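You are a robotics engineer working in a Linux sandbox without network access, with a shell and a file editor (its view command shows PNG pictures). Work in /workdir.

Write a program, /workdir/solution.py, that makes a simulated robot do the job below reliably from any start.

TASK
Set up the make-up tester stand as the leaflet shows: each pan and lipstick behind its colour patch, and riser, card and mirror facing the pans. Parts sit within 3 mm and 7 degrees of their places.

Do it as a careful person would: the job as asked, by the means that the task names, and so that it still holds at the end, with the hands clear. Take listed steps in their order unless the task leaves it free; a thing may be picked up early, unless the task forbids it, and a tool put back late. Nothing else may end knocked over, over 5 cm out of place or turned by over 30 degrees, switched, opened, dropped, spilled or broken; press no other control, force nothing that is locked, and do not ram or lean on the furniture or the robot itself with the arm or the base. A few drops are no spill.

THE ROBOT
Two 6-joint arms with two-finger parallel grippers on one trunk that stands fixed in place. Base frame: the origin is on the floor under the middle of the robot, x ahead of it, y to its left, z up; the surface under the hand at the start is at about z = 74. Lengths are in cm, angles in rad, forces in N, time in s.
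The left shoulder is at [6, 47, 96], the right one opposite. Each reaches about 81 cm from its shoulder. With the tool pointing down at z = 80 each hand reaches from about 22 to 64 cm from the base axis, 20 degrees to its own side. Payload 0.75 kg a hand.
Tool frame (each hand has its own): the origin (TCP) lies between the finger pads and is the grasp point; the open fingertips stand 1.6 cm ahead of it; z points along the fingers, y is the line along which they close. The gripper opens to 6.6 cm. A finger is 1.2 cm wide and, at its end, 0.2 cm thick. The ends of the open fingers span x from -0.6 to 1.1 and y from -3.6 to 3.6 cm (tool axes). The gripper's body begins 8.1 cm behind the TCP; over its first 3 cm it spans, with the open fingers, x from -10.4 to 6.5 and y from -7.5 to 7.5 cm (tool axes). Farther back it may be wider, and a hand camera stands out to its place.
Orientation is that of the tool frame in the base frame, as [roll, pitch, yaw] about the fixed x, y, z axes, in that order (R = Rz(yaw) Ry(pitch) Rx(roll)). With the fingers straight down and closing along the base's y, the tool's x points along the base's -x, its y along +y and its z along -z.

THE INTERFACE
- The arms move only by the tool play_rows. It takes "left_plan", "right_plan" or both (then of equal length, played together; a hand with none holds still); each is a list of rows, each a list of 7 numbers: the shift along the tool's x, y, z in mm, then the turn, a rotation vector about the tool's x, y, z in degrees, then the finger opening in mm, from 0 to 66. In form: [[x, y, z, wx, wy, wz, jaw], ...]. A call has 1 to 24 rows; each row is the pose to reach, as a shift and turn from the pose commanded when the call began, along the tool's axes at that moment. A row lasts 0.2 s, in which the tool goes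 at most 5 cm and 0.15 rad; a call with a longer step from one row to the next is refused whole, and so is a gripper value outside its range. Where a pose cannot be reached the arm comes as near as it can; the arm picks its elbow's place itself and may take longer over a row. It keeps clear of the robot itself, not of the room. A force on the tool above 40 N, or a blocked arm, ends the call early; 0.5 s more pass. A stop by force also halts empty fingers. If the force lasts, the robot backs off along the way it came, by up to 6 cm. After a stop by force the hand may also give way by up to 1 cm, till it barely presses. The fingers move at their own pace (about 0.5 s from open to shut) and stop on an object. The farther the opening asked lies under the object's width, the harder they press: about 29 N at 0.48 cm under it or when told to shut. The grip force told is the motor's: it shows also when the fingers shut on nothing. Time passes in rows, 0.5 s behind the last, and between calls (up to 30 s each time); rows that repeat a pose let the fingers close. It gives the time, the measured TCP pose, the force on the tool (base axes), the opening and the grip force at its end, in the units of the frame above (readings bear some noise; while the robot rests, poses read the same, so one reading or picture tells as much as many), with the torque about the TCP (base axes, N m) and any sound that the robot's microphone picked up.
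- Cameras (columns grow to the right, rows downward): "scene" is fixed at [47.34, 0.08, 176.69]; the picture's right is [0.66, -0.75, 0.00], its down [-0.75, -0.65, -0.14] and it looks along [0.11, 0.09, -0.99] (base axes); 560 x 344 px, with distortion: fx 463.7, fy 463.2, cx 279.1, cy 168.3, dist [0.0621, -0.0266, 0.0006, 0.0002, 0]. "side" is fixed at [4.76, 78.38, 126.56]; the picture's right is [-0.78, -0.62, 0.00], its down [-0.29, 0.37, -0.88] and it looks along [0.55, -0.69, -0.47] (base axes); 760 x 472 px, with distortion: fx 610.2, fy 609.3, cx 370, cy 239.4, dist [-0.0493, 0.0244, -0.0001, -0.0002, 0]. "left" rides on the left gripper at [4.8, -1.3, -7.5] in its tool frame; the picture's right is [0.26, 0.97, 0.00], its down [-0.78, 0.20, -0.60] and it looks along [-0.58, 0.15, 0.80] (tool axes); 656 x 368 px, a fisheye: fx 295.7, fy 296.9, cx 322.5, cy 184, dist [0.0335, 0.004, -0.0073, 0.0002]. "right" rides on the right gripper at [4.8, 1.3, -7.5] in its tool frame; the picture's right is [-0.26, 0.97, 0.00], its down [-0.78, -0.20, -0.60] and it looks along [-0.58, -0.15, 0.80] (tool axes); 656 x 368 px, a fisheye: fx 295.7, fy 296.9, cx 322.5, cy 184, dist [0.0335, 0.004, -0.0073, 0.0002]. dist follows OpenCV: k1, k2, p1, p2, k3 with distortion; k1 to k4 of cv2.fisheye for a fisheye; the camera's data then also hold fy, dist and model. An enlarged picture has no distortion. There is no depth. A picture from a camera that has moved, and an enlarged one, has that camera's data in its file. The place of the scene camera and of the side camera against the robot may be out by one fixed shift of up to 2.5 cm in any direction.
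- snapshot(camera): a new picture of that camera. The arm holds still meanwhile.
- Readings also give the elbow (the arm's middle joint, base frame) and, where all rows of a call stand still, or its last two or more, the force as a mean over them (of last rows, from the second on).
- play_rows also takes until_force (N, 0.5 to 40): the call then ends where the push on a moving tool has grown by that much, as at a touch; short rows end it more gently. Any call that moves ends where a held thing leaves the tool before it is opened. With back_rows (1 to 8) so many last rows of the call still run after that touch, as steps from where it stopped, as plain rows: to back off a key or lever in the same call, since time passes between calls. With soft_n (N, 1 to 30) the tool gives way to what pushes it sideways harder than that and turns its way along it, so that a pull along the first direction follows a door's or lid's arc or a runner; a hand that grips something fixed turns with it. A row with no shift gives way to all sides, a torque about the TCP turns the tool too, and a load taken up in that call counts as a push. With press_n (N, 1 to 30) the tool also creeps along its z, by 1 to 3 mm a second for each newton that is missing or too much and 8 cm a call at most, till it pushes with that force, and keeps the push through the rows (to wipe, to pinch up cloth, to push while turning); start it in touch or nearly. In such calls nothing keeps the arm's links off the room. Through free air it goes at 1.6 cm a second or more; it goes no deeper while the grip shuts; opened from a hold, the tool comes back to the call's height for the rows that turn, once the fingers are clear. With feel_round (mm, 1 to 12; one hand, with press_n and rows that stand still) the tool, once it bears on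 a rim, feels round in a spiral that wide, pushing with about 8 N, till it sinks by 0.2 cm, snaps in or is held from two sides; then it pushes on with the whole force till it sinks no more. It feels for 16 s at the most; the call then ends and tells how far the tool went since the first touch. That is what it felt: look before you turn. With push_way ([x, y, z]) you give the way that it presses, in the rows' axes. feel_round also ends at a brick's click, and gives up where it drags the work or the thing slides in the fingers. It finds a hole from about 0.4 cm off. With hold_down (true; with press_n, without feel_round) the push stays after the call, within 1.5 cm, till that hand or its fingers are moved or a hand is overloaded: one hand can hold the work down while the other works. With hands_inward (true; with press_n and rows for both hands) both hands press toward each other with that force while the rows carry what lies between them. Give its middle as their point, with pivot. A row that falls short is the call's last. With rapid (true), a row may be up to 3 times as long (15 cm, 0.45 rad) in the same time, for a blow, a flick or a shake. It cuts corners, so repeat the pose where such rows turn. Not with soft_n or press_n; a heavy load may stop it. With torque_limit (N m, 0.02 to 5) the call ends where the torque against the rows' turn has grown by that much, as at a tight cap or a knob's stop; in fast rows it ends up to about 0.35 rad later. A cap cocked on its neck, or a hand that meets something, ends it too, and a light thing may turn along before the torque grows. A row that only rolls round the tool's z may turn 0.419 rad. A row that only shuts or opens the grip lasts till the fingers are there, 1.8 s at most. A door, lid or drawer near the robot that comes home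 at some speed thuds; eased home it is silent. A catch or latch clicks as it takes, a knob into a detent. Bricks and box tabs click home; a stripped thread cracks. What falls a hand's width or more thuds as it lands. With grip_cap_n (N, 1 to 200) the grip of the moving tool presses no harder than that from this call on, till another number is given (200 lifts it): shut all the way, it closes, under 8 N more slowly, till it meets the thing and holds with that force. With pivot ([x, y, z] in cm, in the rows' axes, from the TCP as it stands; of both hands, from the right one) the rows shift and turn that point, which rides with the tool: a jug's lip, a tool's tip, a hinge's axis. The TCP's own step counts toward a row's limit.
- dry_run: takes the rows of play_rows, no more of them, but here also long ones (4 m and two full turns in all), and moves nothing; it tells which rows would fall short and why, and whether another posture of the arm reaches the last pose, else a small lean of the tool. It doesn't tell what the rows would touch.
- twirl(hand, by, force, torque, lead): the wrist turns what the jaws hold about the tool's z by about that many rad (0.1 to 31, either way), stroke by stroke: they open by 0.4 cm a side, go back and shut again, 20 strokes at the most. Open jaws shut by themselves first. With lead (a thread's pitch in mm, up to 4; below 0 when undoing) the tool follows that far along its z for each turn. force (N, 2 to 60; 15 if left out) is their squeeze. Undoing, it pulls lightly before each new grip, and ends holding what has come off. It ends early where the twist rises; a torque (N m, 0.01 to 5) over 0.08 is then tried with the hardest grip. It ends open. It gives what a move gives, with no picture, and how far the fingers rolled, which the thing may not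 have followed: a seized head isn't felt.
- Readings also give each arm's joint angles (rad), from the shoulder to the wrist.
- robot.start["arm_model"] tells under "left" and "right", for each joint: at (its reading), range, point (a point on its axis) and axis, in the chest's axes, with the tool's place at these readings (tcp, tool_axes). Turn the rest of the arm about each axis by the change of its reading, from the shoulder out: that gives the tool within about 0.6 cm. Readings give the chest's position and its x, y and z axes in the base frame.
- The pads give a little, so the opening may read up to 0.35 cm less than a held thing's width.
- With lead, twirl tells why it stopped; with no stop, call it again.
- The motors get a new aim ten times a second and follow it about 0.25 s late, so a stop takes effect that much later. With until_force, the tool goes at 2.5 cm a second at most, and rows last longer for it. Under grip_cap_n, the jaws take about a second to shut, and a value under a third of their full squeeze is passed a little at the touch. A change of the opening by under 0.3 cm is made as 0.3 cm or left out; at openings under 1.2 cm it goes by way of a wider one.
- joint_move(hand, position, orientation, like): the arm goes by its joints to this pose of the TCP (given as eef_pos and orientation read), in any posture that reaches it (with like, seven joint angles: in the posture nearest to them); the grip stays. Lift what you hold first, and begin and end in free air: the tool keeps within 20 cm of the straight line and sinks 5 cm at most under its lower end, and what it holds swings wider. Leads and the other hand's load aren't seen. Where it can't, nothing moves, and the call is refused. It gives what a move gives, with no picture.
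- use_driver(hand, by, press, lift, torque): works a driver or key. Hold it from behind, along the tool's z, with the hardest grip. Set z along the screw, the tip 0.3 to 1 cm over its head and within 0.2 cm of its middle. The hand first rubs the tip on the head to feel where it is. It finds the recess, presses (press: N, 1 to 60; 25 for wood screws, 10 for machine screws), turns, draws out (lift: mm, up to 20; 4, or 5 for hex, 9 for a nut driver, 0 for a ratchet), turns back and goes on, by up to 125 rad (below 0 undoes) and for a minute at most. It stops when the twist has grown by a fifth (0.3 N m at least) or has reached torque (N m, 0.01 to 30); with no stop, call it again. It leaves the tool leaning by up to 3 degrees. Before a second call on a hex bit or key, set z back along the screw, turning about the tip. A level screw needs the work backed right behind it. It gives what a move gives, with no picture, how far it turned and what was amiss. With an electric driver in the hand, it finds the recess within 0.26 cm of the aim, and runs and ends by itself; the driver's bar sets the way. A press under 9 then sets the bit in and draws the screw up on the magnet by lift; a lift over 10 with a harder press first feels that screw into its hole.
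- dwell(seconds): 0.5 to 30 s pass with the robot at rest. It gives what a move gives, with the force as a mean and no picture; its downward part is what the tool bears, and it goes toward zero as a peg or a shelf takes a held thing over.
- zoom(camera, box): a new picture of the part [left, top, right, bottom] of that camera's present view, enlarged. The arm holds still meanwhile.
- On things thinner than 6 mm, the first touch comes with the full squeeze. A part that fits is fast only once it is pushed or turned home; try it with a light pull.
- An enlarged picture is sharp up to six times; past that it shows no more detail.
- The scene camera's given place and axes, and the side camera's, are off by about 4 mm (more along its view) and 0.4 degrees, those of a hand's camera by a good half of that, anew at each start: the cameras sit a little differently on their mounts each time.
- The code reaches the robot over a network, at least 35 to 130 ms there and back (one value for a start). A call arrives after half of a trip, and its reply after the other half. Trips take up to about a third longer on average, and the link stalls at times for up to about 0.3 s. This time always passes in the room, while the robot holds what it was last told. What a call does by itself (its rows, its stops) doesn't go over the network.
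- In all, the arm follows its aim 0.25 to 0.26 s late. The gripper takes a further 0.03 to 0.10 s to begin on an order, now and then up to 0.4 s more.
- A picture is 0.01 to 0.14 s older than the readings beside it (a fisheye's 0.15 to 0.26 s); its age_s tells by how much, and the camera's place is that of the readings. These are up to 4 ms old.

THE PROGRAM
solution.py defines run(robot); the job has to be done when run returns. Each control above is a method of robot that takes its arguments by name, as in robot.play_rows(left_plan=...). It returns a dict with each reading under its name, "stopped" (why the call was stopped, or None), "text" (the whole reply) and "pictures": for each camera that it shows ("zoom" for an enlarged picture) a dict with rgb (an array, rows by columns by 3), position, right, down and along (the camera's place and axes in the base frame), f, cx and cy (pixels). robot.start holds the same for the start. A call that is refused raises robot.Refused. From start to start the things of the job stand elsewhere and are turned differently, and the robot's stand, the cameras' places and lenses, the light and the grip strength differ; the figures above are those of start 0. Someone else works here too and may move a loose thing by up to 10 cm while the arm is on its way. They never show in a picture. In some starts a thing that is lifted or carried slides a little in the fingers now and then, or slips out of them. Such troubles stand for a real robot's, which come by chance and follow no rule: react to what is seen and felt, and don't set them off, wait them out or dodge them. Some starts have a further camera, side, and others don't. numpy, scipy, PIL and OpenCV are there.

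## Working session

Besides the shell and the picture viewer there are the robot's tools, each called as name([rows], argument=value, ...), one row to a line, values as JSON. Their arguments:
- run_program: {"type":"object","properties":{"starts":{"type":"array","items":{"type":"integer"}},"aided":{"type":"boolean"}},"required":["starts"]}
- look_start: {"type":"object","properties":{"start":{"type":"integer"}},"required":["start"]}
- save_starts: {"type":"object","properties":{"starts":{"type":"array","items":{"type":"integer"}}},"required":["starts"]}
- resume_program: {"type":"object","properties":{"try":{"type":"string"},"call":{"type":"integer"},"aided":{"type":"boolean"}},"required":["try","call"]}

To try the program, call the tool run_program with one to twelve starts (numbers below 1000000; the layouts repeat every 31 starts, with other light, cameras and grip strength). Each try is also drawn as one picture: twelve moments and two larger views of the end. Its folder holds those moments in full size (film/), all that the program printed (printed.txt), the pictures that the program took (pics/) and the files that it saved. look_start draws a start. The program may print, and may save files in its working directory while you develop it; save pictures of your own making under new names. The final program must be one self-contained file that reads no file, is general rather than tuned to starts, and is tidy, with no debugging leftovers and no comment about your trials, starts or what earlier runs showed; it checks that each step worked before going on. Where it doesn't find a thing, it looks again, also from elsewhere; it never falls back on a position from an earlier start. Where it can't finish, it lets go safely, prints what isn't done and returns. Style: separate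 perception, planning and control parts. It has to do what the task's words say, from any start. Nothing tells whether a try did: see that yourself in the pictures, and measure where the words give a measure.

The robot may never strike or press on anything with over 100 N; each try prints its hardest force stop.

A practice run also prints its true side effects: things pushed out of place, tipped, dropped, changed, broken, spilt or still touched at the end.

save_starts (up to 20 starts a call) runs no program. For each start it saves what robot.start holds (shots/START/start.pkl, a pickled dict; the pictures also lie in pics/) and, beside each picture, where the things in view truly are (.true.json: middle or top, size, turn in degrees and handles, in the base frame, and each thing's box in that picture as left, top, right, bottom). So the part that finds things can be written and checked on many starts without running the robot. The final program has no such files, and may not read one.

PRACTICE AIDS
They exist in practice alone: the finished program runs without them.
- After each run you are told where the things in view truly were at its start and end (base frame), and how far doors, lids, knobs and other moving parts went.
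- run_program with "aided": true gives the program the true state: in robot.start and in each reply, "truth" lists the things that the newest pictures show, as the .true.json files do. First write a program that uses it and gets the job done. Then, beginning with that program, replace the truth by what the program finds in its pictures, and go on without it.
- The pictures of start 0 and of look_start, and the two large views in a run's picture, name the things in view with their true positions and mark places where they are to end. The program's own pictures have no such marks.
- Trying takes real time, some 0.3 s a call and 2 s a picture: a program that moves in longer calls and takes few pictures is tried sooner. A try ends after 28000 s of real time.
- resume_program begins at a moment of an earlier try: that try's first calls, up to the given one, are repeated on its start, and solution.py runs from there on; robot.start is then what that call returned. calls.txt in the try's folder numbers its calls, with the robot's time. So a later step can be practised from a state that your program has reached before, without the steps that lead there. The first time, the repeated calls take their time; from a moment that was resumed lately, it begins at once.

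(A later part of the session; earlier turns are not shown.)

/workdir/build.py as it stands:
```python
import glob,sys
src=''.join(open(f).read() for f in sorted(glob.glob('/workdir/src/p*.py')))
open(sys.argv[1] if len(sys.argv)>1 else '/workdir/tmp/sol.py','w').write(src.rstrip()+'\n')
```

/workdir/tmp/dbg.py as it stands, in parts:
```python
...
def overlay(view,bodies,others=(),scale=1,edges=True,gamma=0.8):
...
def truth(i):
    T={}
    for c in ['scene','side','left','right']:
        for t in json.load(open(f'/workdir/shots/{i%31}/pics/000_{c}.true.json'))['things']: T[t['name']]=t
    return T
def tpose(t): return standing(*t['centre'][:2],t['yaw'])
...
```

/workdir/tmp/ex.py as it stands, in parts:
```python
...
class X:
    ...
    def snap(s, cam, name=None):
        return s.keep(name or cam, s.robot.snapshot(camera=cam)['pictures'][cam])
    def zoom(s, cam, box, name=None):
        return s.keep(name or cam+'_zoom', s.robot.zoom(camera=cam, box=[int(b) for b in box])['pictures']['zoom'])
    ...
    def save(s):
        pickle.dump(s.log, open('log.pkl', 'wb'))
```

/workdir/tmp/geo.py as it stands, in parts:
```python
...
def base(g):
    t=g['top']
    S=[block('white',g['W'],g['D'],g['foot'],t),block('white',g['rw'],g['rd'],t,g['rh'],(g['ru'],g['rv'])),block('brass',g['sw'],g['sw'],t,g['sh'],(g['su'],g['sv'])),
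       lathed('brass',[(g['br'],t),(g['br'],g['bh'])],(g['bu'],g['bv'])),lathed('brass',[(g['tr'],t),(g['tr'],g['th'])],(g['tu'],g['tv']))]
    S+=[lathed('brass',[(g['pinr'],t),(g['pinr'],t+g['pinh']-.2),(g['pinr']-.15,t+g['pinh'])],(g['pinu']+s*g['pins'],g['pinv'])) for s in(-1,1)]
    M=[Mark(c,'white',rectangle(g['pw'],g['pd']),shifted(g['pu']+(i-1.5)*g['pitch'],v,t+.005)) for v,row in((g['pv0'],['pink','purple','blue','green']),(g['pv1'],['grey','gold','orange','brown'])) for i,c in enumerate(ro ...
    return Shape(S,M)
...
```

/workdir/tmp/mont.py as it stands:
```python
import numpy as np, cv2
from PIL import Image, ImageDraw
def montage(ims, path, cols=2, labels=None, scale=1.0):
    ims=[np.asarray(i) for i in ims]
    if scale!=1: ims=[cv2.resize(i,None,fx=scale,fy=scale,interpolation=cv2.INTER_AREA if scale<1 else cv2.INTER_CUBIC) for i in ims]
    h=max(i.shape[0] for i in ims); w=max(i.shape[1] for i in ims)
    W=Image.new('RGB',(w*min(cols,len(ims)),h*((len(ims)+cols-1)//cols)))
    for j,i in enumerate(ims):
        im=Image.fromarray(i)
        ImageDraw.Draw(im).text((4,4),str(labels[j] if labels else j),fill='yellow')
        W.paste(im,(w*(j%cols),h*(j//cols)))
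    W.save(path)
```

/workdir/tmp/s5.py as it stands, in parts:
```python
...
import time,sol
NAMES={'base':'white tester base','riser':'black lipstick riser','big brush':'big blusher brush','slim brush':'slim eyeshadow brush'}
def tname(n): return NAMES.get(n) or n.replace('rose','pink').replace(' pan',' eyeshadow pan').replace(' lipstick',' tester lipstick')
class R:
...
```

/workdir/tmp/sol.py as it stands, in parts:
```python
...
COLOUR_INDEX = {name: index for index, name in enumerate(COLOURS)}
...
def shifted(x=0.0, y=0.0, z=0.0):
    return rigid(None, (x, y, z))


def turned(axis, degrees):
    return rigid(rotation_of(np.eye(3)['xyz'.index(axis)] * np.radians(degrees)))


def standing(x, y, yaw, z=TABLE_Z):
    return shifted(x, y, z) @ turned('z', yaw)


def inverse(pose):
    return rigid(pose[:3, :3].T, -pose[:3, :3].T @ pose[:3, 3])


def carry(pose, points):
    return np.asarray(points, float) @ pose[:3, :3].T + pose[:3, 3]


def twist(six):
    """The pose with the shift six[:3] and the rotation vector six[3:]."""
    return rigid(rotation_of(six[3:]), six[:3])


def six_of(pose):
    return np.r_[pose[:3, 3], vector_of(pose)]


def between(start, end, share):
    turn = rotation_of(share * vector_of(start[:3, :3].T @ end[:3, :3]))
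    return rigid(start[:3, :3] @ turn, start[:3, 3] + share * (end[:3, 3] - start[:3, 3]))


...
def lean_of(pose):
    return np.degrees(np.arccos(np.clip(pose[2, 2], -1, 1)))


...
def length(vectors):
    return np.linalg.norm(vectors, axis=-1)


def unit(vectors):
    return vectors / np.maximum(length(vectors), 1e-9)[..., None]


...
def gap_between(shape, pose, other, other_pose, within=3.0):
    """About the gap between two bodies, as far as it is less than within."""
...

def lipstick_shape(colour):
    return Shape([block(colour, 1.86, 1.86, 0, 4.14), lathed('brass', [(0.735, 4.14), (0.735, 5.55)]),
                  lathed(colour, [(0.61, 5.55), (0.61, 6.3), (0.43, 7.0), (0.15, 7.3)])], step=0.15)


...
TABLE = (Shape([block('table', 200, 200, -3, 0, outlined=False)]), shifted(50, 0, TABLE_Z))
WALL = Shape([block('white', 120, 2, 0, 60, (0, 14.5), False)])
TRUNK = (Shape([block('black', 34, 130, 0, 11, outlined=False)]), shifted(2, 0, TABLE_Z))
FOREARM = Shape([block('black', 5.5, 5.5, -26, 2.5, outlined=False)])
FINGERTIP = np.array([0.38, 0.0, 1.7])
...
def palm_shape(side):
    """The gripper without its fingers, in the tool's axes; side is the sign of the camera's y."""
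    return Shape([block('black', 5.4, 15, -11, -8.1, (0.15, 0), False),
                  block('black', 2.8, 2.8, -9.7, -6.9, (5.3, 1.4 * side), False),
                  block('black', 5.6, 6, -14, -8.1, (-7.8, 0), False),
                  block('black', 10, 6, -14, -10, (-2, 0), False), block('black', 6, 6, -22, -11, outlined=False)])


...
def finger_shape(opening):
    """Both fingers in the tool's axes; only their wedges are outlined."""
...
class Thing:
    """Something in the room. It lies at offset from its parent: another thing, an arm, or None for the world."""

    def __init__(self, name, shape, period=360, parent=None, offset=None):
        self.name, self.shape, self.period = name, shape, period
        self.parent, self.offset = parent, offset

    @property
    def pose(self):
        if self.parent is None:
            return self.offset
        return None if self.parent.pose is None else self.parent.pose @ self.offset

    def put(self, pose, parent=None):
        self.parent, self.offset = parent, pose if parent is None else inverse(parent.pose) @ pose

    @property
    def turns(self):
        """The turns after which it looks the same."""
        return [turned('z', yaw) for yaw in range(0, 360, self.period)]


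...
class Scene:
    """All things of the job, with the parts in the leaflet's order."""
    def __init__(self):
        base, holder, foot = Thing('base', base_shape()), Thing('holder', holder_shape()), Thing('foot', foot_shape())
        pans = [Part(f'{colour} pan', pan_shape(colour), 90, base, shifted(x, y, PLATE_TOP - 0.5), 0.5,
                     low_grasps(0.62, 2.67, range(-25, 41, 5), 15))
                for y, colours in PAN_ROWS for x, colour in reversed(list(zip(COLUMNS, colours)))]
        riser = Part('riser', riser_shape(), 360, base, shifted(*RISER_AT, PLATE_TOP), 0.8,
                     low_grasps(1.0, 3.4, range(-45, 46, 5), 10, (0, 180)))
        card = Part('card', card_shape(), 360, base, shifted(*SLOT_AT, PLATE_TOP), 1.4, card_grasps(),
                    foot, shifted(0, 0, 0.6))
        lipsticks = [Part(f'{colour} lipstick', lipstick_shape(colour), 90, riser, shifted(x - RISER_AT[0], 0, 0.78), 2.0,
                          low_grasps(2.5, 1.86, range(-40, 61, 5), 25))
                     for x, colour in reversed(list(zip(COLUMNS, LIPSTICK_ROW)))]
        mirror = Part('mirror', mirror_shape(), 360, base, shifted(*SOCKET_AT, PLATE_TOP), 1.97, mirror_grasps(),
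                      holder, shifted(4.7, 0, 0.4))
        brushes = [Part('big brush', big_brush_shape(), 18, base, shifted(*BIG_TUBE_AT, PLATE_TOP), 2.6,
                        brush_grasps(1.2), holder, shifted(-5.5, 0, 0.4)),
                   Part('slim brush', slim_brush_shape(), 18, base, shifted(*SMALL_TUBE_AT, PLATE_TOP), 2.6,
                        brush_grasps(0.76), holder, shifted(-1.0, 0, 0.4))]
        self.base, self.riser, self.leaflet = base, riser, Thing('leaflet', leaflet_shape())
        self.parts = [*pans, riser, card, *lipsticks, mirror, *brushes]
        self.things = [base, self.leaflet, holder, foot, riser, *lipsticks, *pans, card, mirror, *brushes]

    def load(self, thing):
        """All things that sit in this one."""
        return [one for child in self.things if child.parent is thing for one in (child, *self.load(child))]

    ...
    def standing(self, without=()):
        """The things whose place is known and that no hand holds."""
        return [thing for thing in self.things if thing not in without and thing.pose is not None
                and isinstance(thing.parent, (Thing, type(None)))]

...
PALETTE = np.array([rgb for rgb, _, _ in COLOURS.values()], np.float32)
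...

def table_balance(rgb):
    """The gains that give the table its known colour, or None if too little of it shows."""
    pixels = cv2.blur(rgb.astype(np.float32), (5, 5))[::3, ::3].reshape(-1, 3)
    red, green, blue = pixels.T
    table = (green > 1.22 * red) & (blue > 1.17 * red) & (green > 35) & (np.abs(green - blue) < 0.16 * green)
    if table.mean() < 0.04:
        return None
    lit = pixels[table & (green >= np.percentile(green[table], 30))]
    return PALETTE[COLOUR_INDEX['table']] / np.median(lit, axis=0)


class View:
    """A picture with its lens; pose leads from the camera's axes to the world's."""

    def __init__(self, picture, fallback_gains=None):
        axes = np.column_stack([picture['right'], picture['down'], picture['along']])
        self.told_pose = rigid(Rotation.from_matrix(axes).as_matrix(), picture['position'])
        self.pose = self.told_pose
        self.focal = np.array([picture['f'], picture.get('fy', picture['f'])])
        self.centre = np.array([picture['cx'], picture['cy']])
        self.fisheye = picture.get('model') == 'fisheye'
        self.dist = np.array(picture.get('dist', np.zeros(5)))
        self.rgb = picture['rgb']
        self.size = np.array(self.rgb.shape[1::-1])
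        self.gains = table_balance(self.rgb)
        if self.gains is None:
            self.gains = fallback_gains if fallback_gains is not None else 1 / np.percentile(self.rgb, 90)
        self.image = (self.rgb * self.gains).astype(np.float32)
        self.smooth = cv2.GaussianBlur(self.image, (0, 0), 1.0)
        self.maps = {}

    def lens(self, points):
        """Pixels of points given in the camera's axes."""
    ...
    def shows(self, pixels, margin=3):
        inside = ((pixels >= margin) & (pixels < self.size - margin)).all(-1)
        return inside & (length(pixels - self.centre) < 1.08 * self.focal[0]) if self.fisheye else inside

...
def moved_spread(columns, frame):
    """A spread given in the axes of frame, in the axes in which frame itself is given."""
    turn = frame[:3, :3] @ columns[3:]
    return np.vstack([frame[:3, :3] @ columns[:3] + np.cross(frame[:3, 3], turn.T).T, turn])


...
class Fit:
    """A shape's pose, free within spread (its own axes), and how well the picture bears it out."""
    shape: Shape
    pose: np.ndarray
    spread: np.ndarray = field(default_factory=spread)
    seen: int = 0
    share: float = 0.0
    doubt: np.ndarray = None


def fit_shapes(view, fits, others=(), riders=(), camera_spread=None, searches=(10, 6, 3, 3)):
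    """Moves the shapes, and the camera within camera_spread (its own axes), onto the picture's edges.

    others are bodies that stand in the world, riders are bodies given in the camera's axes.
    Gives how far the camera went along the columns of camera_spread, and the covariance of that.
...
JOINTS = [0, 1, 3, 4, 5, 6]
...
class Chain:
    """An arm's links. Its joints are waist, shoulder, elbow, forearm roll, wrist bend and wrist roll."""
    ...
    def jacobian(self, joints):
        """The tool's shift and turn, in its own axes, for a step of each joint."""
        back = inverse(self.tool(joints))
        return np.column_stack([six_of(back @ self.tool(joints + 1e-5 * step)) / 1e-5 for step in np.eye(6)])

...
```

```bash
cd /workdir; cat > src/p45_calibration.py <<'E'
class Calibration:
    """Where the tool truly is at given joint readings, as learnt from the hand's pictures.

    The state holds an offset for each joint, a shift of the whole arm, and a rest that holds near one posture only.
    """
    LASTING = np.repeat([0.012, 0.045, 1.3], 3)
    PASSING = np.repeat([0.13, 0.005], 3)

    def __init__(self, chain, joints):
        self.chain, self.posture = chain, joints
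        self.state, self.covariance = np.zeros(15), np.diag(np.r_[self.LASTING, self.PASSING] ** 2)

    def frames(self, joints):
        forearm, tool = self.chain.frames(joints + self.state[:6])
        shift = shifted(*self.state[6:9])
        return shift @ forearm, shift @ tool @ twist(self.state[9:])

    def solve(self, pose):
        return self.chain.solve(shifted(*-self.state[6:9]) @ pose @ inverse(twist(self.state[9:]))) - self.state[:6]

    def move_to(self, joints):
        """Forgets as much of the rest as no longer holds at these joints."""
        keep = 0.95 * math.exp(-length(joints - self.posture))
        fading = np.r_[np.ones(9), np.full(6, keep)]
        self.posture, self.state = joints, self.state * fading
        self.covariance *= np.outer(fading, fading)
        self.covariance[9:, 9:] += (1 - keep ** 2) * np.diag(self.PASSING ** 2)

    def spread(self):
        """How far the tool may be off, in its own axes."""
        shift = np.vstack([self.frames(self.posture)[1][:3, :3].T, np.zeros((3, 3))])
        slopes = np.hstack([self.chain.jacobian(self.posture + self.state[:6]), shift, np.eye(6)])
        return slopes @ np.linalg.cholesky(self.covariance)

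    def learn(self, steps, covariance, tool):
        """Takes in a fit that went by steps along the columns of spread() and found the tool there."""
        root = np.linalg.cholesky(self.covariance)
        self.state, self.covariance = self.state + root @ steps, root @ covariance @ root.T
        self.state[9:] = 0
        self.state[9:] = six_of(inverse(self.frames(self.posture)[1]) @ tool)


class DeadBand:
    """How far the aim of each soft joint has to lead it: by a sag, and by a slack toward the way it goes."""
    SAG = np.array([0, -0.022, -0.0075, 0, 0, 0])
    SLACK = np.array([0.003, 0.020, 0.0085, 0.004, 0.0055, 0.0045])
    TREMOR = np.repeat([0.04, 0.0022], 3)

    def __init__(self):
        self.slack = self.SLACK.copy()
        self.covariance = np.diag(np.r_[self.SLACK, 0.3 * self.SLACK] ** 2)

    def lead(self, ways):
        return self.SAG + ways * self.slack

    def blur(self, travel):
        """Sag and slack change with the posture."""
        self.covariance += min(travel, 1.5) * np.diag(np.r_[0.8 * self.SLACK, 0.12 * self.SLACK] ** 2)

    def learn(self, ways, shortfall, jacobian):
        """Takes in by how much the joints missed their goal; gives how far their aims truly lay behind."""
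        moved = ways != 0
        slopes = np.hstack([np.eye(6), np.diag(ways)])[moved]
        tremor = np.linalg.solve(jacobian, np.diag(self.TREMOR))[moved]
        noise = tremor @ tremor.T + np.diag((0.0005 + 0.05 * self.SLACK[moved]) ** 2)
        gain = self.covariance @ slopes.T @ np.linalg.inv(slopes @ self.covariance @ slopes.T + noise)
        change = gain @ shortfall[moved]
        self.covariance -= gain @ slopes @ self.covariance
        self.slack = np.clip(self.slack + change[6:], 0.3 * self.SLACK, 2.5 * self.SLACK)
        return change[:6]


E
cat > src/p38_look.py <<'E'
def mount_from_fingers(picture, told_tool, opening):
    """The pose of a hand's camera in the axes of its fingers, from their outline in its picture."""
    view = View(picture)
    view.pose = inverse(told_tool) @ view.told_pose
    fit_shapes(view, [Fit(finger_shape(opening), np.eye(4))], camera_spread=spread(0.2, 0.2, 0.3, 0.2, 0.2, 0.2),
               searches=(16, 10, 6, 3, 3))
    return view.pose


def in_sight(view, thing):
    corners = carry(inverse(view.pose) @ thing.pose, thing.shape.points)
    return (view.shows(view.lens(corners)) & (corners[:, 2] > 1)).any()


def look(arm, scene, searches=(14, 8, 4, 3)):
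    """Takes a picture with the arm's camera, and brings the arm and all things in it up to date.

    Gives the view and the fit of each thing in it.
    """
    arm.calibration.move_to(arm.joints)
    view = View(arm.picture())
    view.pose = arm.pose @ arm.mount
    to_camera = inverse(view.pose)
    riders = [(shape, to_camera @ pose) for shape, pose in arm.bodies()]
    fits = {thing: Fit(thing.shape, thing.pose, thing.spread) for thing in scene.standing() if in_sight(view, thing)}
    steps, covariance = fit_shapes(view, list(fits.values()), [TABLE], riders,
                                   moved_spread(arm.calibration.spread(), inverse(arm.mount)), searches)
    if sum(fit.share * fit.seen for fit in fits.values()) > 0.4 * sum(fit.seen for fit in fits.values()):
        arm.calibration.learn(steps, covariance, view.pose @ inverse(arm.mount))
        for thing, fit in fits.items():
            if fit.good:
                thing.put(fit.pose, thing.parent)
                thing.doubt = min(thing.doubt, 0.3)
    view.pose = arm.pose @ arm.mount
    if arm.load:
        fits[arm.load] = fit_load(view, arm, scene)
    return view, fits


def fit_load(view, arm, scene):
    """Finds where the part that the arm holds lies between its fingers."""
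    part = arm.load
    play = moved_spread(spread(0.2, 0.04, 0.2, 0.7, 3, 0.7), inverse(part.offset) @ shifted(*FINGERTIP))
    fit = Fit(part.shape, part.pose, play)
    fit_shapes(view, [fit], [TABLE, *scene.bodies(), *arm.bodies(loaded=False)], searches=(20, 10, 5, 3, 3))
    if fit.good:
        part.put(fit.pose, arm)
    return fit


E
cat > src/p50_planning.py <<'E'
# ---------------------------------------------------------------------------
# Planning
# ---------------------------------------------------------------------------

STANDOFF, HOVER = 6.0, 2.0
GRASP_ROOM, RELEASE_ROOM = 2.0, 0.7
BLOCKED = 100.0


class Obstacles:
    """The room and all that stands in it."""

    def __init__(self, scene, without=(), more=()):
        self.bodies = [TABLE, TRUNK, (WALL, scene.leaflet.pose), *scene.bodies(without), *more]
        self.middles = np.array([carry(pose, shape.middle) for shape, pose in self.bodies])
        self.radii = np.array([shape.radius for shape, _ in self.bodies])

    def crowding(self, shape, pose, least, ample):
        """A cost for each body that comes nearer to the shape than ample; BLOCKED if nearer than least."""
        near = length(self.middles - carry(pose, shape.middle)) < self.radii + shape.radius + ample
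        gaps = np.array([gap_between(shape, pose, *self.bodies[index], ample) for index in np.flatnonzero(near)])
        return (((ample - gaps) / (ample - least)) ** 2 + BLOCKED * (gaps < least)).sum()

    def hand_cost(self, arm, joints, opening, finger_room=0.7):
        forearm, tool = arm.calibration.frames(joints)
        return (self.crowding(finger_shape(round(opening, 1)), tool, 0.02, finger_room)
                + self.crowding(palm_shape(arm.chain.side), tool, 0.4, 2.5) + self.crowding(FOREARM, forearm, 1, 3))


def strain(arm, tools):
    """A cost of coming near the joints' limits at these poses of the tool; BLOCKED if one is out of reach."""
    room = math.inf
    for tool in tools:
        room = min(room, arm.chain.room(arm.calibration.solve(tool)))
        if room < 0:
            return BLOCKED
    return 8 * max(0.35 - room, 0) ** 2


class Stop:
    """An arm picks a part up or sets it down, with the part at pose."""

    def __init__(self, arm, grasp, pose, depth, picking, obstacles):
        self.arm, self.grasp, self.pose, self.obstacles = arm, grasp, pose, obstacles
        self.opening = min(grasp.width + (GRASP_ROOM if picking else RELEASE_ROOM), 6.6)
        tool = pose @ grasp.pose
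        self.tools = [tool, shifted(z=depth + HOVER) @ tool, tool @ shifted(z=-STANDOFF)]
        self.strain = strain(arm, self.tools)

    @functools.cached_property
    def cost(self):
        cost = self.strain
        for tool, opening, weight in zip(self.tools, (self.opening, self.grasp.width, self.opening), (1, 0.5, 0.5)):
            if cost < BLOCKED:
                crowding = self.obstacles.hand_cost(self.arm, self.arm.calibration.solve(tool), opening)
                cost += crowding if crowding >= BLOCKED else weight * crowding
        return cost


def stops(arms, part, pose, depth, picking, obstacles):
    """For each arm and grasp, the stops within reach: one for each turn after which the part looks the same."""
    turns = [pose @ turn for turn in part.turns]
    return {(arm, grasp): [stop for turn in turns if (stop := Stop(arm, grasp, turn, depth, picking, obstacles)).strain < BLOCKED]
            for arm in arms for grasp in part.grasps}


def cheapest(options, trials=60):
    """The cheapest of options, which lists (fixed cost, stops); its cost is BLOCKED if none is free."""
    best, best_cost = None, BLOCKED
    for bound, fixed, option in sorted(((fixed + sum(stop.strain for stop in option), fixed, option)
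                                        for fixed, option in options), key=lambda entry: entry[0]):
        trials -= best is not None
        if bound >= best_cost or trials < 0:
            break
        cost = fixed
        for stop in option:
            cost += stop.cost if cost < best_cost else 0
        if cost < best_cost:
            best, best_cost = option, cost
    return best_cost, best


def direct_leg(picks, places):
    """The best pair of a pick and a place with the same arm and grasp."""
    return cheapest([(key[1].cost, (pick, place)) for key in picks for pick in picks[key] for place in places[key]])


def route(arm, goal, obstacles):
    """Postures that lead from where the arm is to the joints goal, raised and drawn back as far as is needed."""
    def aside(joints, rise, back):
        tool = arm.calibration.frames(joints)[1]
        inward = unit((arm.chain.shoulder - tool[:3, 3]) * (1, 1, 0))
        return np.clip(arm.calibration.solve(shifted(*back * inward + (0, 0, rise)) @ tool), *arm.chain.limits.T)

    def cost_at(joints):
        cost = obstacles.hand_cost(arm, joints, arm.jaw if arm.load is None else arm.width, 1.5)
        if arm.load:
            cost += obstacles.crowding(arm.load.shape, arm.calibration.frames(joints)[1] @ arm.load.offset, 0.2, 1.8)
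        return cost

    allowed = max(cost_at(arm.joints), cost_at(goal)) + 0.05
    best, best_cost = None, math.inf
    for rise, back in sorted(itertools.product((0, 3, 6, 10, 15, 21), (0, 5, 11)), key=sum):
        corners = [arm.joints, aside(arm.joints, rise, back), aside(goal, rise, back), goal] if rise + back else [arm.joints, goal]
        cost = 0.04 * (rise + back)
        for joints in (start + share * (end - start) for start, end in zip(corners, corners[1:])
                       for share in np.linspace(0, 1, int(arm.chain.travel(start, end) / 2.5) + 2)[1:]):
            cost += max(cost_at(joints) - min(allowed, 0.5), 0) if cost < best_cost else 0
        if cost < best_cost:
            best, best_cost = corners[1:], cost
    return best


E
python3 - <<'E'
import re
p='/workdir/src/p40_kinematics.py'; s=open(p).read()
s=s.rstrip()+'''

    def travel(self, start, end):
        """About how far the fastest point of the hand goes between two postures."""
        step = six_of(inverse(self.tool(start)) @ self.tool(end))
        return max(length(step[:3]) + 12 * length(step[3:]), 12 * np.abs(end - start).max())


'''
open(p,'w').write(s)
p='/workdir/src/p30_vision.py'; s=open(p).read()
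s=s.replace('''    doubt: np.ndarray = None

''','''    doubt: np.ndarray = None

    @property
    def good(self):
        return self.share > 0.5 and self.seen >= 20

''')
a=s.index('def table_balance'); b=s.index('class View')
s=s[:a]+'''def balance(rgb):
    """The gains that give the table its known colour or, if too little of it shows, make white things white."""
    pixels = cv2.blur(rgb.astype(np.float32), (5, 5))[::3, ::3].reshape(-1, 3)
    red, green, blue = pixels.T
    table = (green > 1.22 * red) & (blue > 1.17 * red) & (green > 35) & (np.abs(green - blue) < 0.16 * green)
    if table.mean() < 0.04:
        return 1 / np.maximum(np.median(pixels[pixels.min(1) >= np.percentile(pixels.min(1), 70)], axis=0), 1)
    lit = pixels[table & (green >= np.percentile(green[table], 30))]
    return PALETTE[COLOUR_INDEX['table']] / np.median(lit, axis=0)


'''+s[b:]
s=s.replace('def __init__(self, picture, fallback_gains=None):','def __init__(self, picture):')
a=s.index('        self.gains = table_balance'); b=s.index('        self.smooth = ')
s=s[:a]+'        self.image = (self.rgb * balance(self.rgb)).astype(np.float32)\n'+s[b:]
open(p,'w').write(s)
p='/workdir/src/p25_things.py'; s=open(p).read()
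s=s.replace('''        self.parent, self.offset = parent, offset

    @property
    def pose''','''        self.parent, self.offset = parent, offset
        self.doubt = 1.0

    @property
    def pose''',1)
s=s.replace('''    @property
    def turns(self):''','''    @property
    def spread(self):
        """How far it may lie from where it is known, in its own axes."""
        turn = math.degrees(self.doubt / max(self.shape.radius, 3)) * (self.period > 45)
        lean = 0 if self.parent is None else 1.5
        return spread(self.doubt, self.doubt, 0.05 * lean, lean, lean, turn)

    @property
    def turns(self):''',1)
open(p,'w').write(s)
E
cat > src/p60_control.py <<'E'
# ---------------------------------------------------------------------------
# Control
# ---------------------------------------------------------------------------

WIDE_BOX = [100, 0, 550, 200]
STILL = 0.0005


def eased(count):
    share = np.arange(1, count + 1) / count
    return share - 0.6 * np.sin(2 * np.pi * share) / (2 * np.pi)


class Arm:
    """One arm with its hand and camera. aim is the posture whose pose was commanded last."""

    def __init__(self, robot, name):
        self.robot, self.name = robot, name
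        self.chain = Chain(robot.start['arm_model'][name], robot.start['chest position'])
        self.read(robot.start)
        self.calibration, self.band = Calibration(self.chain, self.joints), DeadBand()
        self.aim, self.ways, self.jaw, self.load = self.joints, np.zeros(6), 6.6, None
        self.mount = mount_from_fingers(robot.start['pictures'][name], self.chain.tool(self.joints), round(self.width, 1))

    def read(self, reply):
        """Takes the joints from the readings, refined by the finer reading of the tool's place."""
        joints = np.array(reply[f'{self.name}_joint angles'])[JOINTS]
        slope = self.chain.jacobian(joints)[:3]
        miss = carry(inverse(self.chain.tool(joints)), reply[f'{self.name}_eef_pos'])
        self.joints = joints + np.linalg.solve(slope.T @ slope + 400 * np.eye(6), slope.T @ miss)
        self.width = reply[f'{self.name}_gripper_width']

    @property
    def pose(self):
        return self.calibration.frames(self.joints)[1]

    def bodies(self, loaded=True):
        opening = self.width if self.load is None else self.grasp.width
        hand = [(finger_shape(round(opening, 1)), self.pose), (palm_shape(self.chain.side), self.pose)]
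        return hand + [(self.load.shape, self.load.pose)] * loaded if self.load else hand

    def picture(self):
        return self.robot.zoom(camera=self.name, box=WIDE_BOX)['pictures']['zoom']

    def play(self, aims, **options):
        """Commands these postures in turn. Gives why the robot stopped early, or None."""
        postures, last = [], self.aim
        for aim in aims:
            step = six_of(inverse(self.chain.tool(last)) @ self.chain.tool(aim))
            postures += list(np.linspace(last, aim, int(max(length(step[:3]) / 4.3, length(step[3:]) / 0.13)) + 2)[1:])
            last = aim
        for first in range(0, len(postures), 24):
            batch, back = postures[first:first + 24], inverse(self.chain.tool(self.aim))
            steps = [six_of(back @ self.chain.tool(aim)) for aim in batch]
            rows = [np.r_[10 * step[:3], np.degrees(step[3:]), 10 * self.jaw].round(4).tolist() for step in steps]
            reply = self.robot.play_rows(**{f'{self.name}_plan': rows}, **options)
            self.read(reply)
            self.aim = batch[-1]
            if reply['stopped']:
                self.aim, self.ways = self.joints, np.zeros(6)
                self.band.blur(2)
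                return reply['stopped']
        return None

    def follow(self, path, free=True):
        """Leads the joints along a path of postures. In free air it learns from where they come to rest."""
        start, last, ways, aims = self.joints, self.joints, np.zeros(6), []
        for posture in path:
            moving = np.abs(posture - last) > STILL
            ways = np.where(moving, np.sign(posture - last), ways)
            if not aims and (ways != self.ways).any():
                aims.append(last + self.band.lead(0.9 * ways))
            last = np.where(moving, posture, last)
            aims.append(last + self.band.lead(ways))
        self.ways = ways
        self.band.blur(length(last - start))
        stopped = self.play(aims + aims[-1:])
        if free and not stopped:
            self.aim = self.aim - self.band.learn(ways, last - self.joints, self.chain.jacobian(self.joints))
        return stopped

    def sweep(self, corners):
        """Goes through these postures at an even pace, starting and ending gently."""
        corners = np.array([self.joints, *corners])
        marks = np.cumsum([0, *(self.chain.travel(*pair) + 1e-3 for pair in zip(corners, corners[1:]))])
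        at = marks[-1] * eased(int(marks[-1] / 2.5) + 3)
        return self.follow(np.column_stack([np.interp(at, marks, column) for column in corners.T]))

    def straight(self, pose, pace=1.2, free=True):
        """Takes the tool to pose in a straight line, by about pace a row."""
        start = self.pose
        step = six_of(inverse(start) @ pose)
        count = int((length(step[:3]) + 12 * length(step[3:])) / pace) + 2
        return self.follow([self.calibration.solve(between(start, pose, share)) for share in eased(count)], free)

    def home_in(self, pose, within, tries=3):
        """Takes the tool to pose and corrects till the readings have it within this distance, on the level."""
        for _ in range(tries):
            self.straight(pose)
            miss = carry(self.pose, FINGERTIP) - carry(pose, FINGERTIP)
            if length(miss * (1, 1, 0.4)) < within:
                break

    def set_jaw(self, opening, **options):
        self.jaw = min(opening, 6.6)
        return self.play([self.aim] * 3, **options)


E
cat > src/p70_job.py <<'E'
# ---------------------------------------------------------------------------
# The job
# ---------------------------------------------------------------------------

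class Job:
    def __init__(self, robot):
        self.robot, self.scene = robot, Scene()
        self.scene.base.doubt = 0
        self.arms = [Arm(robot, name) for name in ('left', 'right')]

    def travel(self, arm, tool):
        arm.sweep(route(arm, arm.calibration.solve(tool), Obstacles(self.scene)))

    def pick(self, part, stop):
        arm, grasp = stop.arm, stop.grasp
        part.put(stop.pose, part.parent)
        arm.jaw = 6.6
        for _ in range(3):
            aimed = part.pose @ grasp.pose
            self.travel(arm, aimed @ shifted(z=-STANDOFF))
            part.doubt = max(part.doubt, 0.6)
            look(arm, self.scene)
            if length((inverse(arm.pose) @ part.pose @ grasp.pose)[:2, 3]) < 0.7:
                break
        arm.jaw = stop.opening
        arm.home_in(part.pose @ grasp.pose @ shifted(z=-1.3), 0.15)
        look(arm, self.scene)
        arm.home_in(part.pose @ grasp.pose, 0.12)
        arm.set_jaw(0)
        print('width', arm.width)
        depth = 0 if part.parent is None else 2.6
        arm.load, arm.grasp = part, grasp
        part.put(part.pose, arm)
        arm.straight(shifted(z=depth + HOVER) @ arm.pose)

    def insert(self, part, stop):
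        arm = stop.arm
        seat = inverse(part.host.pose) @ stop.pose

        def tool_at(height):
            return shifted(z=height) @ part.host.pose @ seat @ inverse(part.offset)

        def miss():
            six = six_of(inverse(part.host.pose @ seat) @ part.pose)
            print('   miss', six[:3].round(2), np.degrees(six[3:]).round(1), 'width', arm.width)
            return six

        self.travel(arm, tool_at(part.depth + HOVER))
        look(arm, self.scene)
        miss()
        for _ in range(4):
            arm.home_in(tool_at(part.depth + 0.35), 0.05)
            miss()
            look(arm, self.scene)
            if length(miss()[:2]) < 0.06:
                break
        arm.straight(tool_at(0), 0.4, free=False)
        miss()
        look(arm, self.scene)
        miss()
        arm.set_jaw(stop.opening)
        arm.load = None
        part.put(part.host.pose @ seat, part.host)
        part.doubt = 0.1
        arm.straight(arm.pose @ shifted(z=-STANDOFF))
        look(arm, self.scene)
        miss()

    def install(self, part):
        obstacles = Obstacles(self.scene, [part])
        picks = stops(self.arms, part, part.pose, 0, True, obstacles)
        places = stops(self.arms, part, part.goal, part.depth, False, obstacles)
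        cost, leg = direct_leg(picks, places)
        print(part.name, 'cost', round(cost, 2))
        if leg:
            print('  ', leg[0].arm.name, 'tilt', round(180 - lean_of(leg[0].grasp.pose)))
            self.pick(part, leg[0])
            self.insert(part, leg[1])
E
cat > tmp/dev.py <<'E'
from dbg import *
import sol,time
NAMES={'base':'white tester base','riser':'black lipstick riser','big brush':'big blusher brush','slim brush':'slim eyeshadow brush'}
def tname(n): return NAMES.get(n) or n.replace('rose','pink').replace(' pan',' eyeshadow pan').replace(' lipstick',' tester lipstick')
class Spy:
    def __init__(s,robot,n=0): s.r=robot; s.start=robot.start; s.Refused=robot.Refused; s.n=n; s.log=[]
    def __getattr__(s,k):
        if k.startswith('__'): raise AttributeError(k)
        f=getattr(s.r,k)
        def g(**a):
            s.n+=1; r=f(**a)
            if k!='zoom' and k!='snapshot':
                s.last=r
                if r['stopped']: print('  STOPPED',s.n,r['stopped'])
            return r
        return g
def hook(spy,save=True):
    old=sol.look
    def look(arm,scene,*a,**k):
        before=arm.pose; t=time.time()
        view,fits=old(arm,scene,*a,**k)
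        d=six_of(inverse(before)@arm.pose)
        print(f'  look {spy.n} {arm.name[0]} d={length(d[:3]):.2f}cm {np.degrees(length(d[3:])):.1f}deg',' '.join(f"{t.name.replace(' lipstick','L').replace(' pan','P')}:{f.share:.1f}/{f.seen}" for t,f in fits.items() if f.seen>=20 and (f.share<0.7 or t is arm.load or t is scene.base)),f'{time.time()-t:.1f}s')
        if save:
            im=overlay(view,[(t.shape,f.pose) for t,f in fits.items()],[TABLE,*arm.bodies(False)])
            Image.fromarray(im).save(f'o{spy.n:04d}.jpg',quality=90)
        return view,fits
    sol.look=look
def from_truth(job,T):
    for th in job.scene.things:
        t=T.get(tname(th.name))
        if t and th.parent is None: th.put(tpose(t))
    b=job.scene.base.pose
    job.scene.leaflet.put(standing(b[0,3]+11,b[1,3]+3.5,-90))
E
cat > solution.py <<'E'
import sys; sys.path.insert(0,'/workdir/tmp')
from dev import *
def run(robot):
    robot=Spy(robot); hook(robot); job=Job(robot); from_truth(job,truth(0))
    L,R=job.arms
    R.sweep([R.chain.solve(shifted(20,-58,102)@turned('y',180))])
    for p in [(46,20,92,0,10),(44,18,88,-50,30)]:
        L.sweep([L.calibration.solve(shifted(*p[:3])@turned('z',p[3])@turned('y',180-p[4]))])
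        sol.look(L,job.scene,(24,14,8,4,3,3))
    for part in job.scene.parts[:3]: job.install(part)
    L.sweep([L.calibration.solve(shifted(35,35,100)@turned('y',180))])
E
python3 build.py; cd tmp; python3 -c "import dev"
```

```text
(no output)
```

run_program(starts=[0], aided=true)

```text
start 0: the program ran to its end; ended at 111 s after 63 calls; force stops 0; side effects: none; picture: runs/013_start0/film.png
truly, at the start (base frame, cm): white tester base middle [54.0, 14.5, 76.1], turned -94.0 degrees; black lipstick riser middle [39.1, 9.6, 75.4], turned -94.0 degrees; blue eyeshadow pan middle [39.6, 33.1, 74.7], turned -70.0 degrees; grey eyeshadow pan middle [40.9, 28.2, 74.7], turned -74.0 degrees; brown eyeshadow pan middle [48.6, 30.8, 74.7], turned -81.0 degrees; pink eyeshadow pan middle [42.0, 39.2, 74.7], turned -69.0 degrees; orange eyeshadow pan middle [55.6, 31.0, 74.7], turned 11.0 degrees; green eyeshadow pan middle [55.1, 38.6, 74.7], turned 54.0 degrees; gold eyeshadow pan middle [61.3, 30.4, 74.7], turned 174.0 degrees; purple eyeshadow pan middle [65.0, 41.6, 74.7], turned -102.0 degrees; orange tester lipstick middle [38.9, -7.3, 77.7], turned -117.0 degrees; purple tester lipstick middle [39.6, -1.2, 77.7], turned -62.0 degrees; red tester lipstick middle [42.9, -7.1, 77.7], turned -68.0 degrees; pink tester lipstick middle [47.6, -10.5, 77.7], turned -108.0 degrees; big blusher brush middle [54.4, -10.2, 80.9], turned -72.0 degrees; slim eyeshadow brush middle [55.8, -14.5, 80.7], turned -72.0 degrees
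truly, at the end (base frame, cm): white tester base middle [54.0, 14.5, 76.1], turned -94.0 degrees; black lipstick riser middle [39.1, 9.6, 75.4], turned -94.0 degrees; blue eyeshadow pan middle [53.0, 16.1, 75.8], turned -4.0 degrees; grey eyeshadow pan middle [40.9, 28.2, 74.7], turned -74.0 degrees; brown eyeshadow pan middle [48.6, 30.8, 74.7], turned -81.0 degrees; pink eyeshadow pan middle [42.0, 39.2, 74.7], turned -69.0 degrees; orange eyeshadow pan middle [55.6, 31.0, 74.7], turned 11.0 degrees; green eyeshadow pan middle [52.7, 12.1, 75.8], turned 86.0 degrees; gold eyeshadow pan middle [61.3, 30.4, 74.7], turned 174.0 degrees; purple eyeshadow pan middle [53.3, 20.1, 75.8], turned 176.0 degrees; orange tester lipstick middle [38.9, -7.3, 77.7], turned -117.0 degrees; purple tester lipstick middle [39.6, -1.2, 77.7], turned -62.0 degrees; red tester lipstick middle [42.9, -7.1, 77.7], turned -68.0 degrees; pink tester lipstick middle [47.6, -10.5, 77.7], turned -108.0 degrees; big blusher brush middle [54.4, -10.2, 80.9], turned -72.0 degrees; slim eyeshadow brush middle [55.8, -14.5, 80.7], turned -72.0 degrees
  look 4 l d=0.63cm 3.5deg base:1.0/457 leaflet:0.6/79 blueP:0.7/84 brownP:0.7/112 1.6s
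  look 6 l d=0.33cm 0.3deg base:0.9/635 leaflet:0.3/82 1.8s
green pan cost 0.87
   left tilt 15
  look 8 l d=0.41cm 0.4deg base:0.4/67 leaflet:0.5/62 brownP:0.7/112 orangeP:0.7/47 1.1s
  look 10 l d=0.08cm 0.1deg leaflet:0.6/42 brownP:0.5/20 1.2s
width 2.58
  look 15 l d=0.34cm 0.6deg base:0.8/284 orangeP:0.5/28 greenP:0.6/112 1.3s
   miss [0.17 0.02 2.52] [-0.1  2.2 -0. ] width 2.58
   miss [-0.   -0.04  0.87] [-0.  -0.1 -0.3] width 2.58
  look 17 l d=0.03cm 0.1deg base:0.9/226 greenP:0.9/84 1.2s
   miss [ 0.02 -0.05  0.84] [-0.  -0.2 -0.4] width 2.58
   miss [ 0.11 -0.04  0.18] [-0.1 -0.1 -0. ] width 2.58
  look 19 l d=0.00cm 0.1deg base:0.9/208 greenP:0.7/57 1.1s
   miss [ 0.07 -0.05  0.2 ] [-0.2 -1.6 -0.1] width 2.58
  look 22 l d=0.08cm 0.1deg base:1.0/396 leaflet:0.7/21 1.3s
   miss [0.06 0.02 0.03] [-0.   0.4 -0.1] width 3.39
blue pan cost 0.86
   left tilt 15
  look 25 l d=0.25cm 0.4deg base:0.8/114 blueP:0.6/84 greyP:0.7/112 1.5s
  look 29 l d=0.07cm 0.0deg blueP:0.4/112 pinkP:0.5/112 greyP:0.4/67 1.5s
width 2.61
  look 34 l d=0.08cm 0.1deg base:0.8/264 blueP:0.9/84 1.8s
   miss [-0.1  -0.08  2.4 ] [-1.   3.1  0.4] width 2.61
   miss [-0.03 -0.02  0.79] [-0.  0. -0.] width 2.58
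  look 38 l d=0.03cm 0.0deg base:0.8/228 roseL:0.7/96 blueP:0.9/84 1.5s
   miss [ 0.01 -0.02  0.75] [-0.2 -1.  -0.2] width 2.58
   miss [-0.03 -0.    0.04] [-0.  -0.2  0.1] width 2.58
  look 40 l d=0.02cm 0.1deg base:0.8/210 blueP:0.8/55 1.6s
   miss [-0.02 -0.    0.06] [-0.1 -0.9 -0. ] width 2.58
  look 43 l d=0.12cm 0.2deg base:0.9/391 1.6s
   miss [-0.1   0.05 -0.04] [0.3 0.  0. ] width 3.39
purple pan cost 1.62
   left tilt 30
  look 45 l d=0.16cm 0.3deg leaflet:0.4/55 1.2s
  look 48 l d=0.03cm 0.1deg leaflet:0.1/20 0.9s
width 2.58
  look 53 l d=0.16cm 0.3deg base:0.8/345 roseL:0.6/90 purpleP:0.9/84 1.7s
   miss [-0.06 -0.06  2.52] [-0.1  1.8 -0.1] width 2.58
   miss [ 0.01 -0.03  0.75] [ 0.   0.1 -0. ] width 2.58
  look 57 l d=0.03cm 0.1deg base:0.8/286 roseL:0.6/82 purpleP:0.6/84 2.0s
   miss [ 0.03 -0.    0.67] [ 0.2 -1.1 -0. ] width 2.58
   miss [-0.   -0.02  0.12] [ 0.1 -0.1 -0.1] width 2.58
  look 59 l d=0.03cm 0.0deg base:0.8/277 roseL:0.7/93 purpleP:0.8/55 1.8s
   miss [ 0.02 -0.02  0.16] [ 0.  -0.7 -0.1] width 2.58
  look 62 l d=0.11cm 0.1deg base:0.9/501 1.4s
   miss [-0.06 -0.02  0.04] [0. 0. 0.] width 3.39
```

```bash
cd /workdir; cat > tmp/mm.py <<'E'
import sys,glob
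sys.path.insert(0,'/workdir/tmp')
from mont import *
d=glob.glob('/workdir/runs/%03d_start%s'%(int(sys.argv[1]),sys.argv[2]))[0]
ns=[int(n) for n in sys.argv[3:]]
ims=[np.asarray(Image.open(f'{d}/o{n:04d}.jpg')) for n in ns]
montage(ims,'/workdir/tmp/m.png',cols=3 if len(ns)!=4 else 2,labels=ns,scale=0.75 if len(ns)>2 else 1)
E
python3 tmp/mm.py 13 0 10 15 17 19 29 48
```

```text
(no output)
```

View /workdir/tmp/m.png

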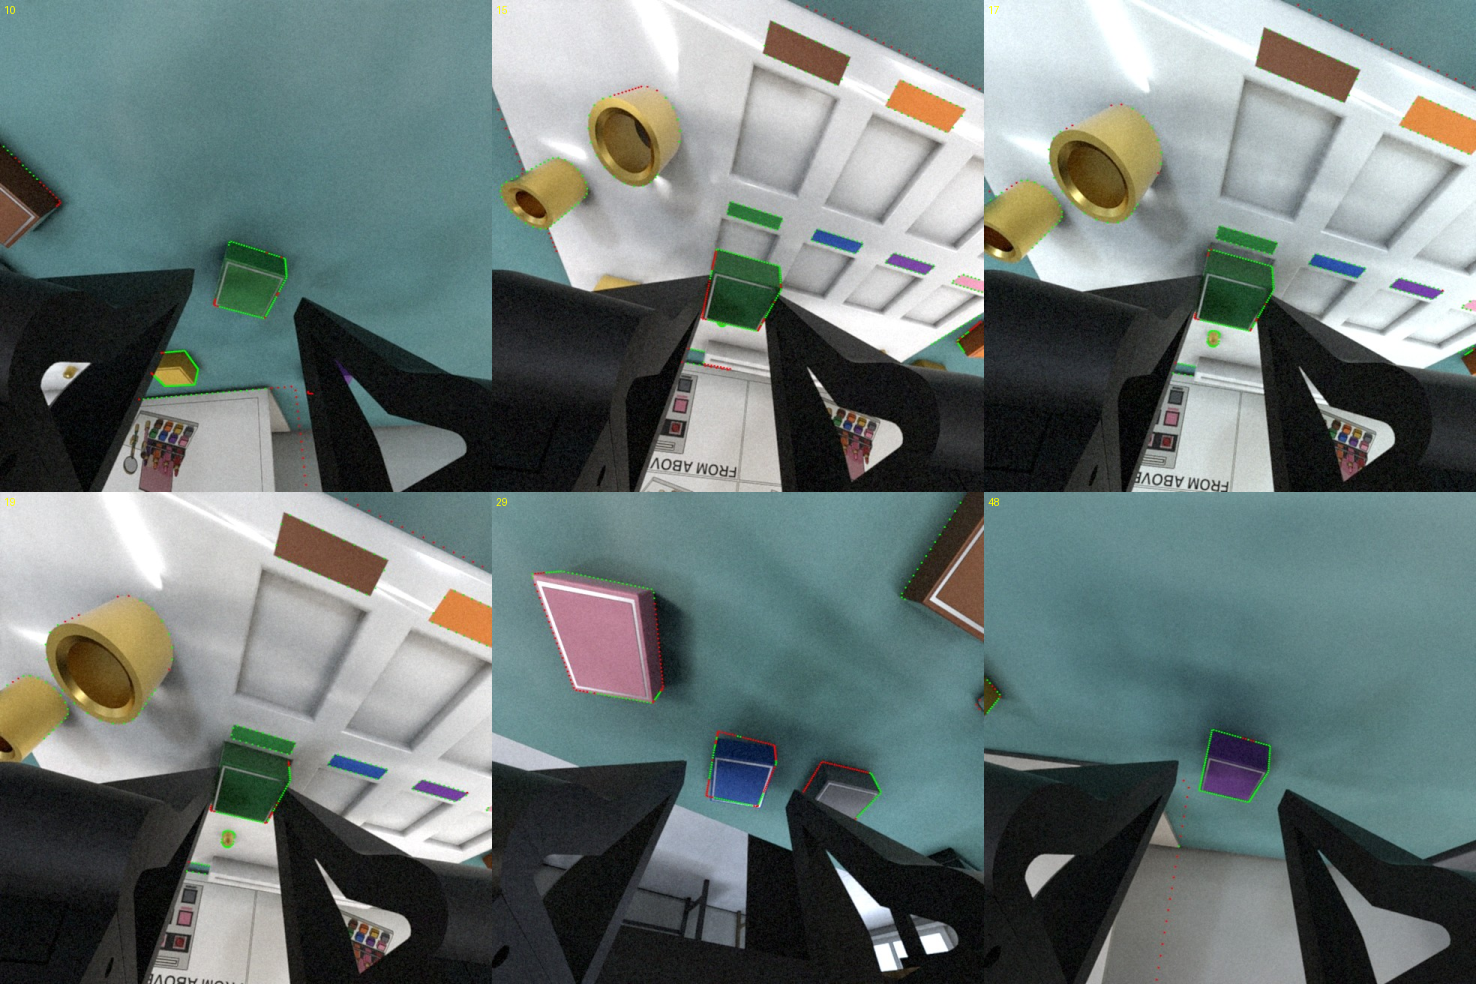

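```bash
cd /workdir; cat >> tmp/dev.py <<'E'
    big=T[tname('big brush')]; job.scene.things[2].put(tpose(big)@shifted(5.5,0,0))
E
sed -i 's/for part in job.scene.parts\[:3\]: job.install(part)/for part in job.scene.parts[8:]:\n        if part.pose is not None: job.install(part)/' solution.py
python3 - <<'E'
p='/workdir/src/p70_job.py'; s=open(p).read()
s=s.replace("""        cost, leg = direct_leg""","""        cost, leg = direct_leg""")
s=s.replace("""            self.pick(part, leg[0])
""","""            for arm in self.arms:
                if arm is not leg[0].arm:
                    self.park(arm)
            self.pick(part, leg[0])
""")
s=s.replace("""    def pick(self""","""    def park(self, arm):
        tool = shifted(20, -58 * arm.chain.side, 102) @ turned('y', 180)
        if length(arm.pose[:3, 3] - tool[:3, 3]) > 8:
            self.travel(arm, tool)

    def pick(self""")
open(p,'w').write(s)
E
python3 build.py; cat solution.py
```

```text
import sys; sys.path.insert(0,'/workdir/tmp')
from dev import *
def run(robot):
    robot=Spy(robot); hook(robot); job=Job(robot); from_truth(job,truth(0))
    L,R=job.arms
    R.sweep([R.chain.solve(shifted(20,-58,102)@turned('y',180))])
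    for p in [(46,20,92,0,10),(44,18,88,-50,30)]:
        L.sweep([L.calibration.solve(shifted(*p[:3])@turned('z',p[3])@turned('y',180-p[4]))])
        sol.look(L,job.scene,(24,14,8,4,3,3))
    for part in job.scene.parts[8:]:
        if part.pose is not None: job.install(part)
    L.sweep([L.calibration.solve(shifted(35,35,100)@turned('y',180))])
```

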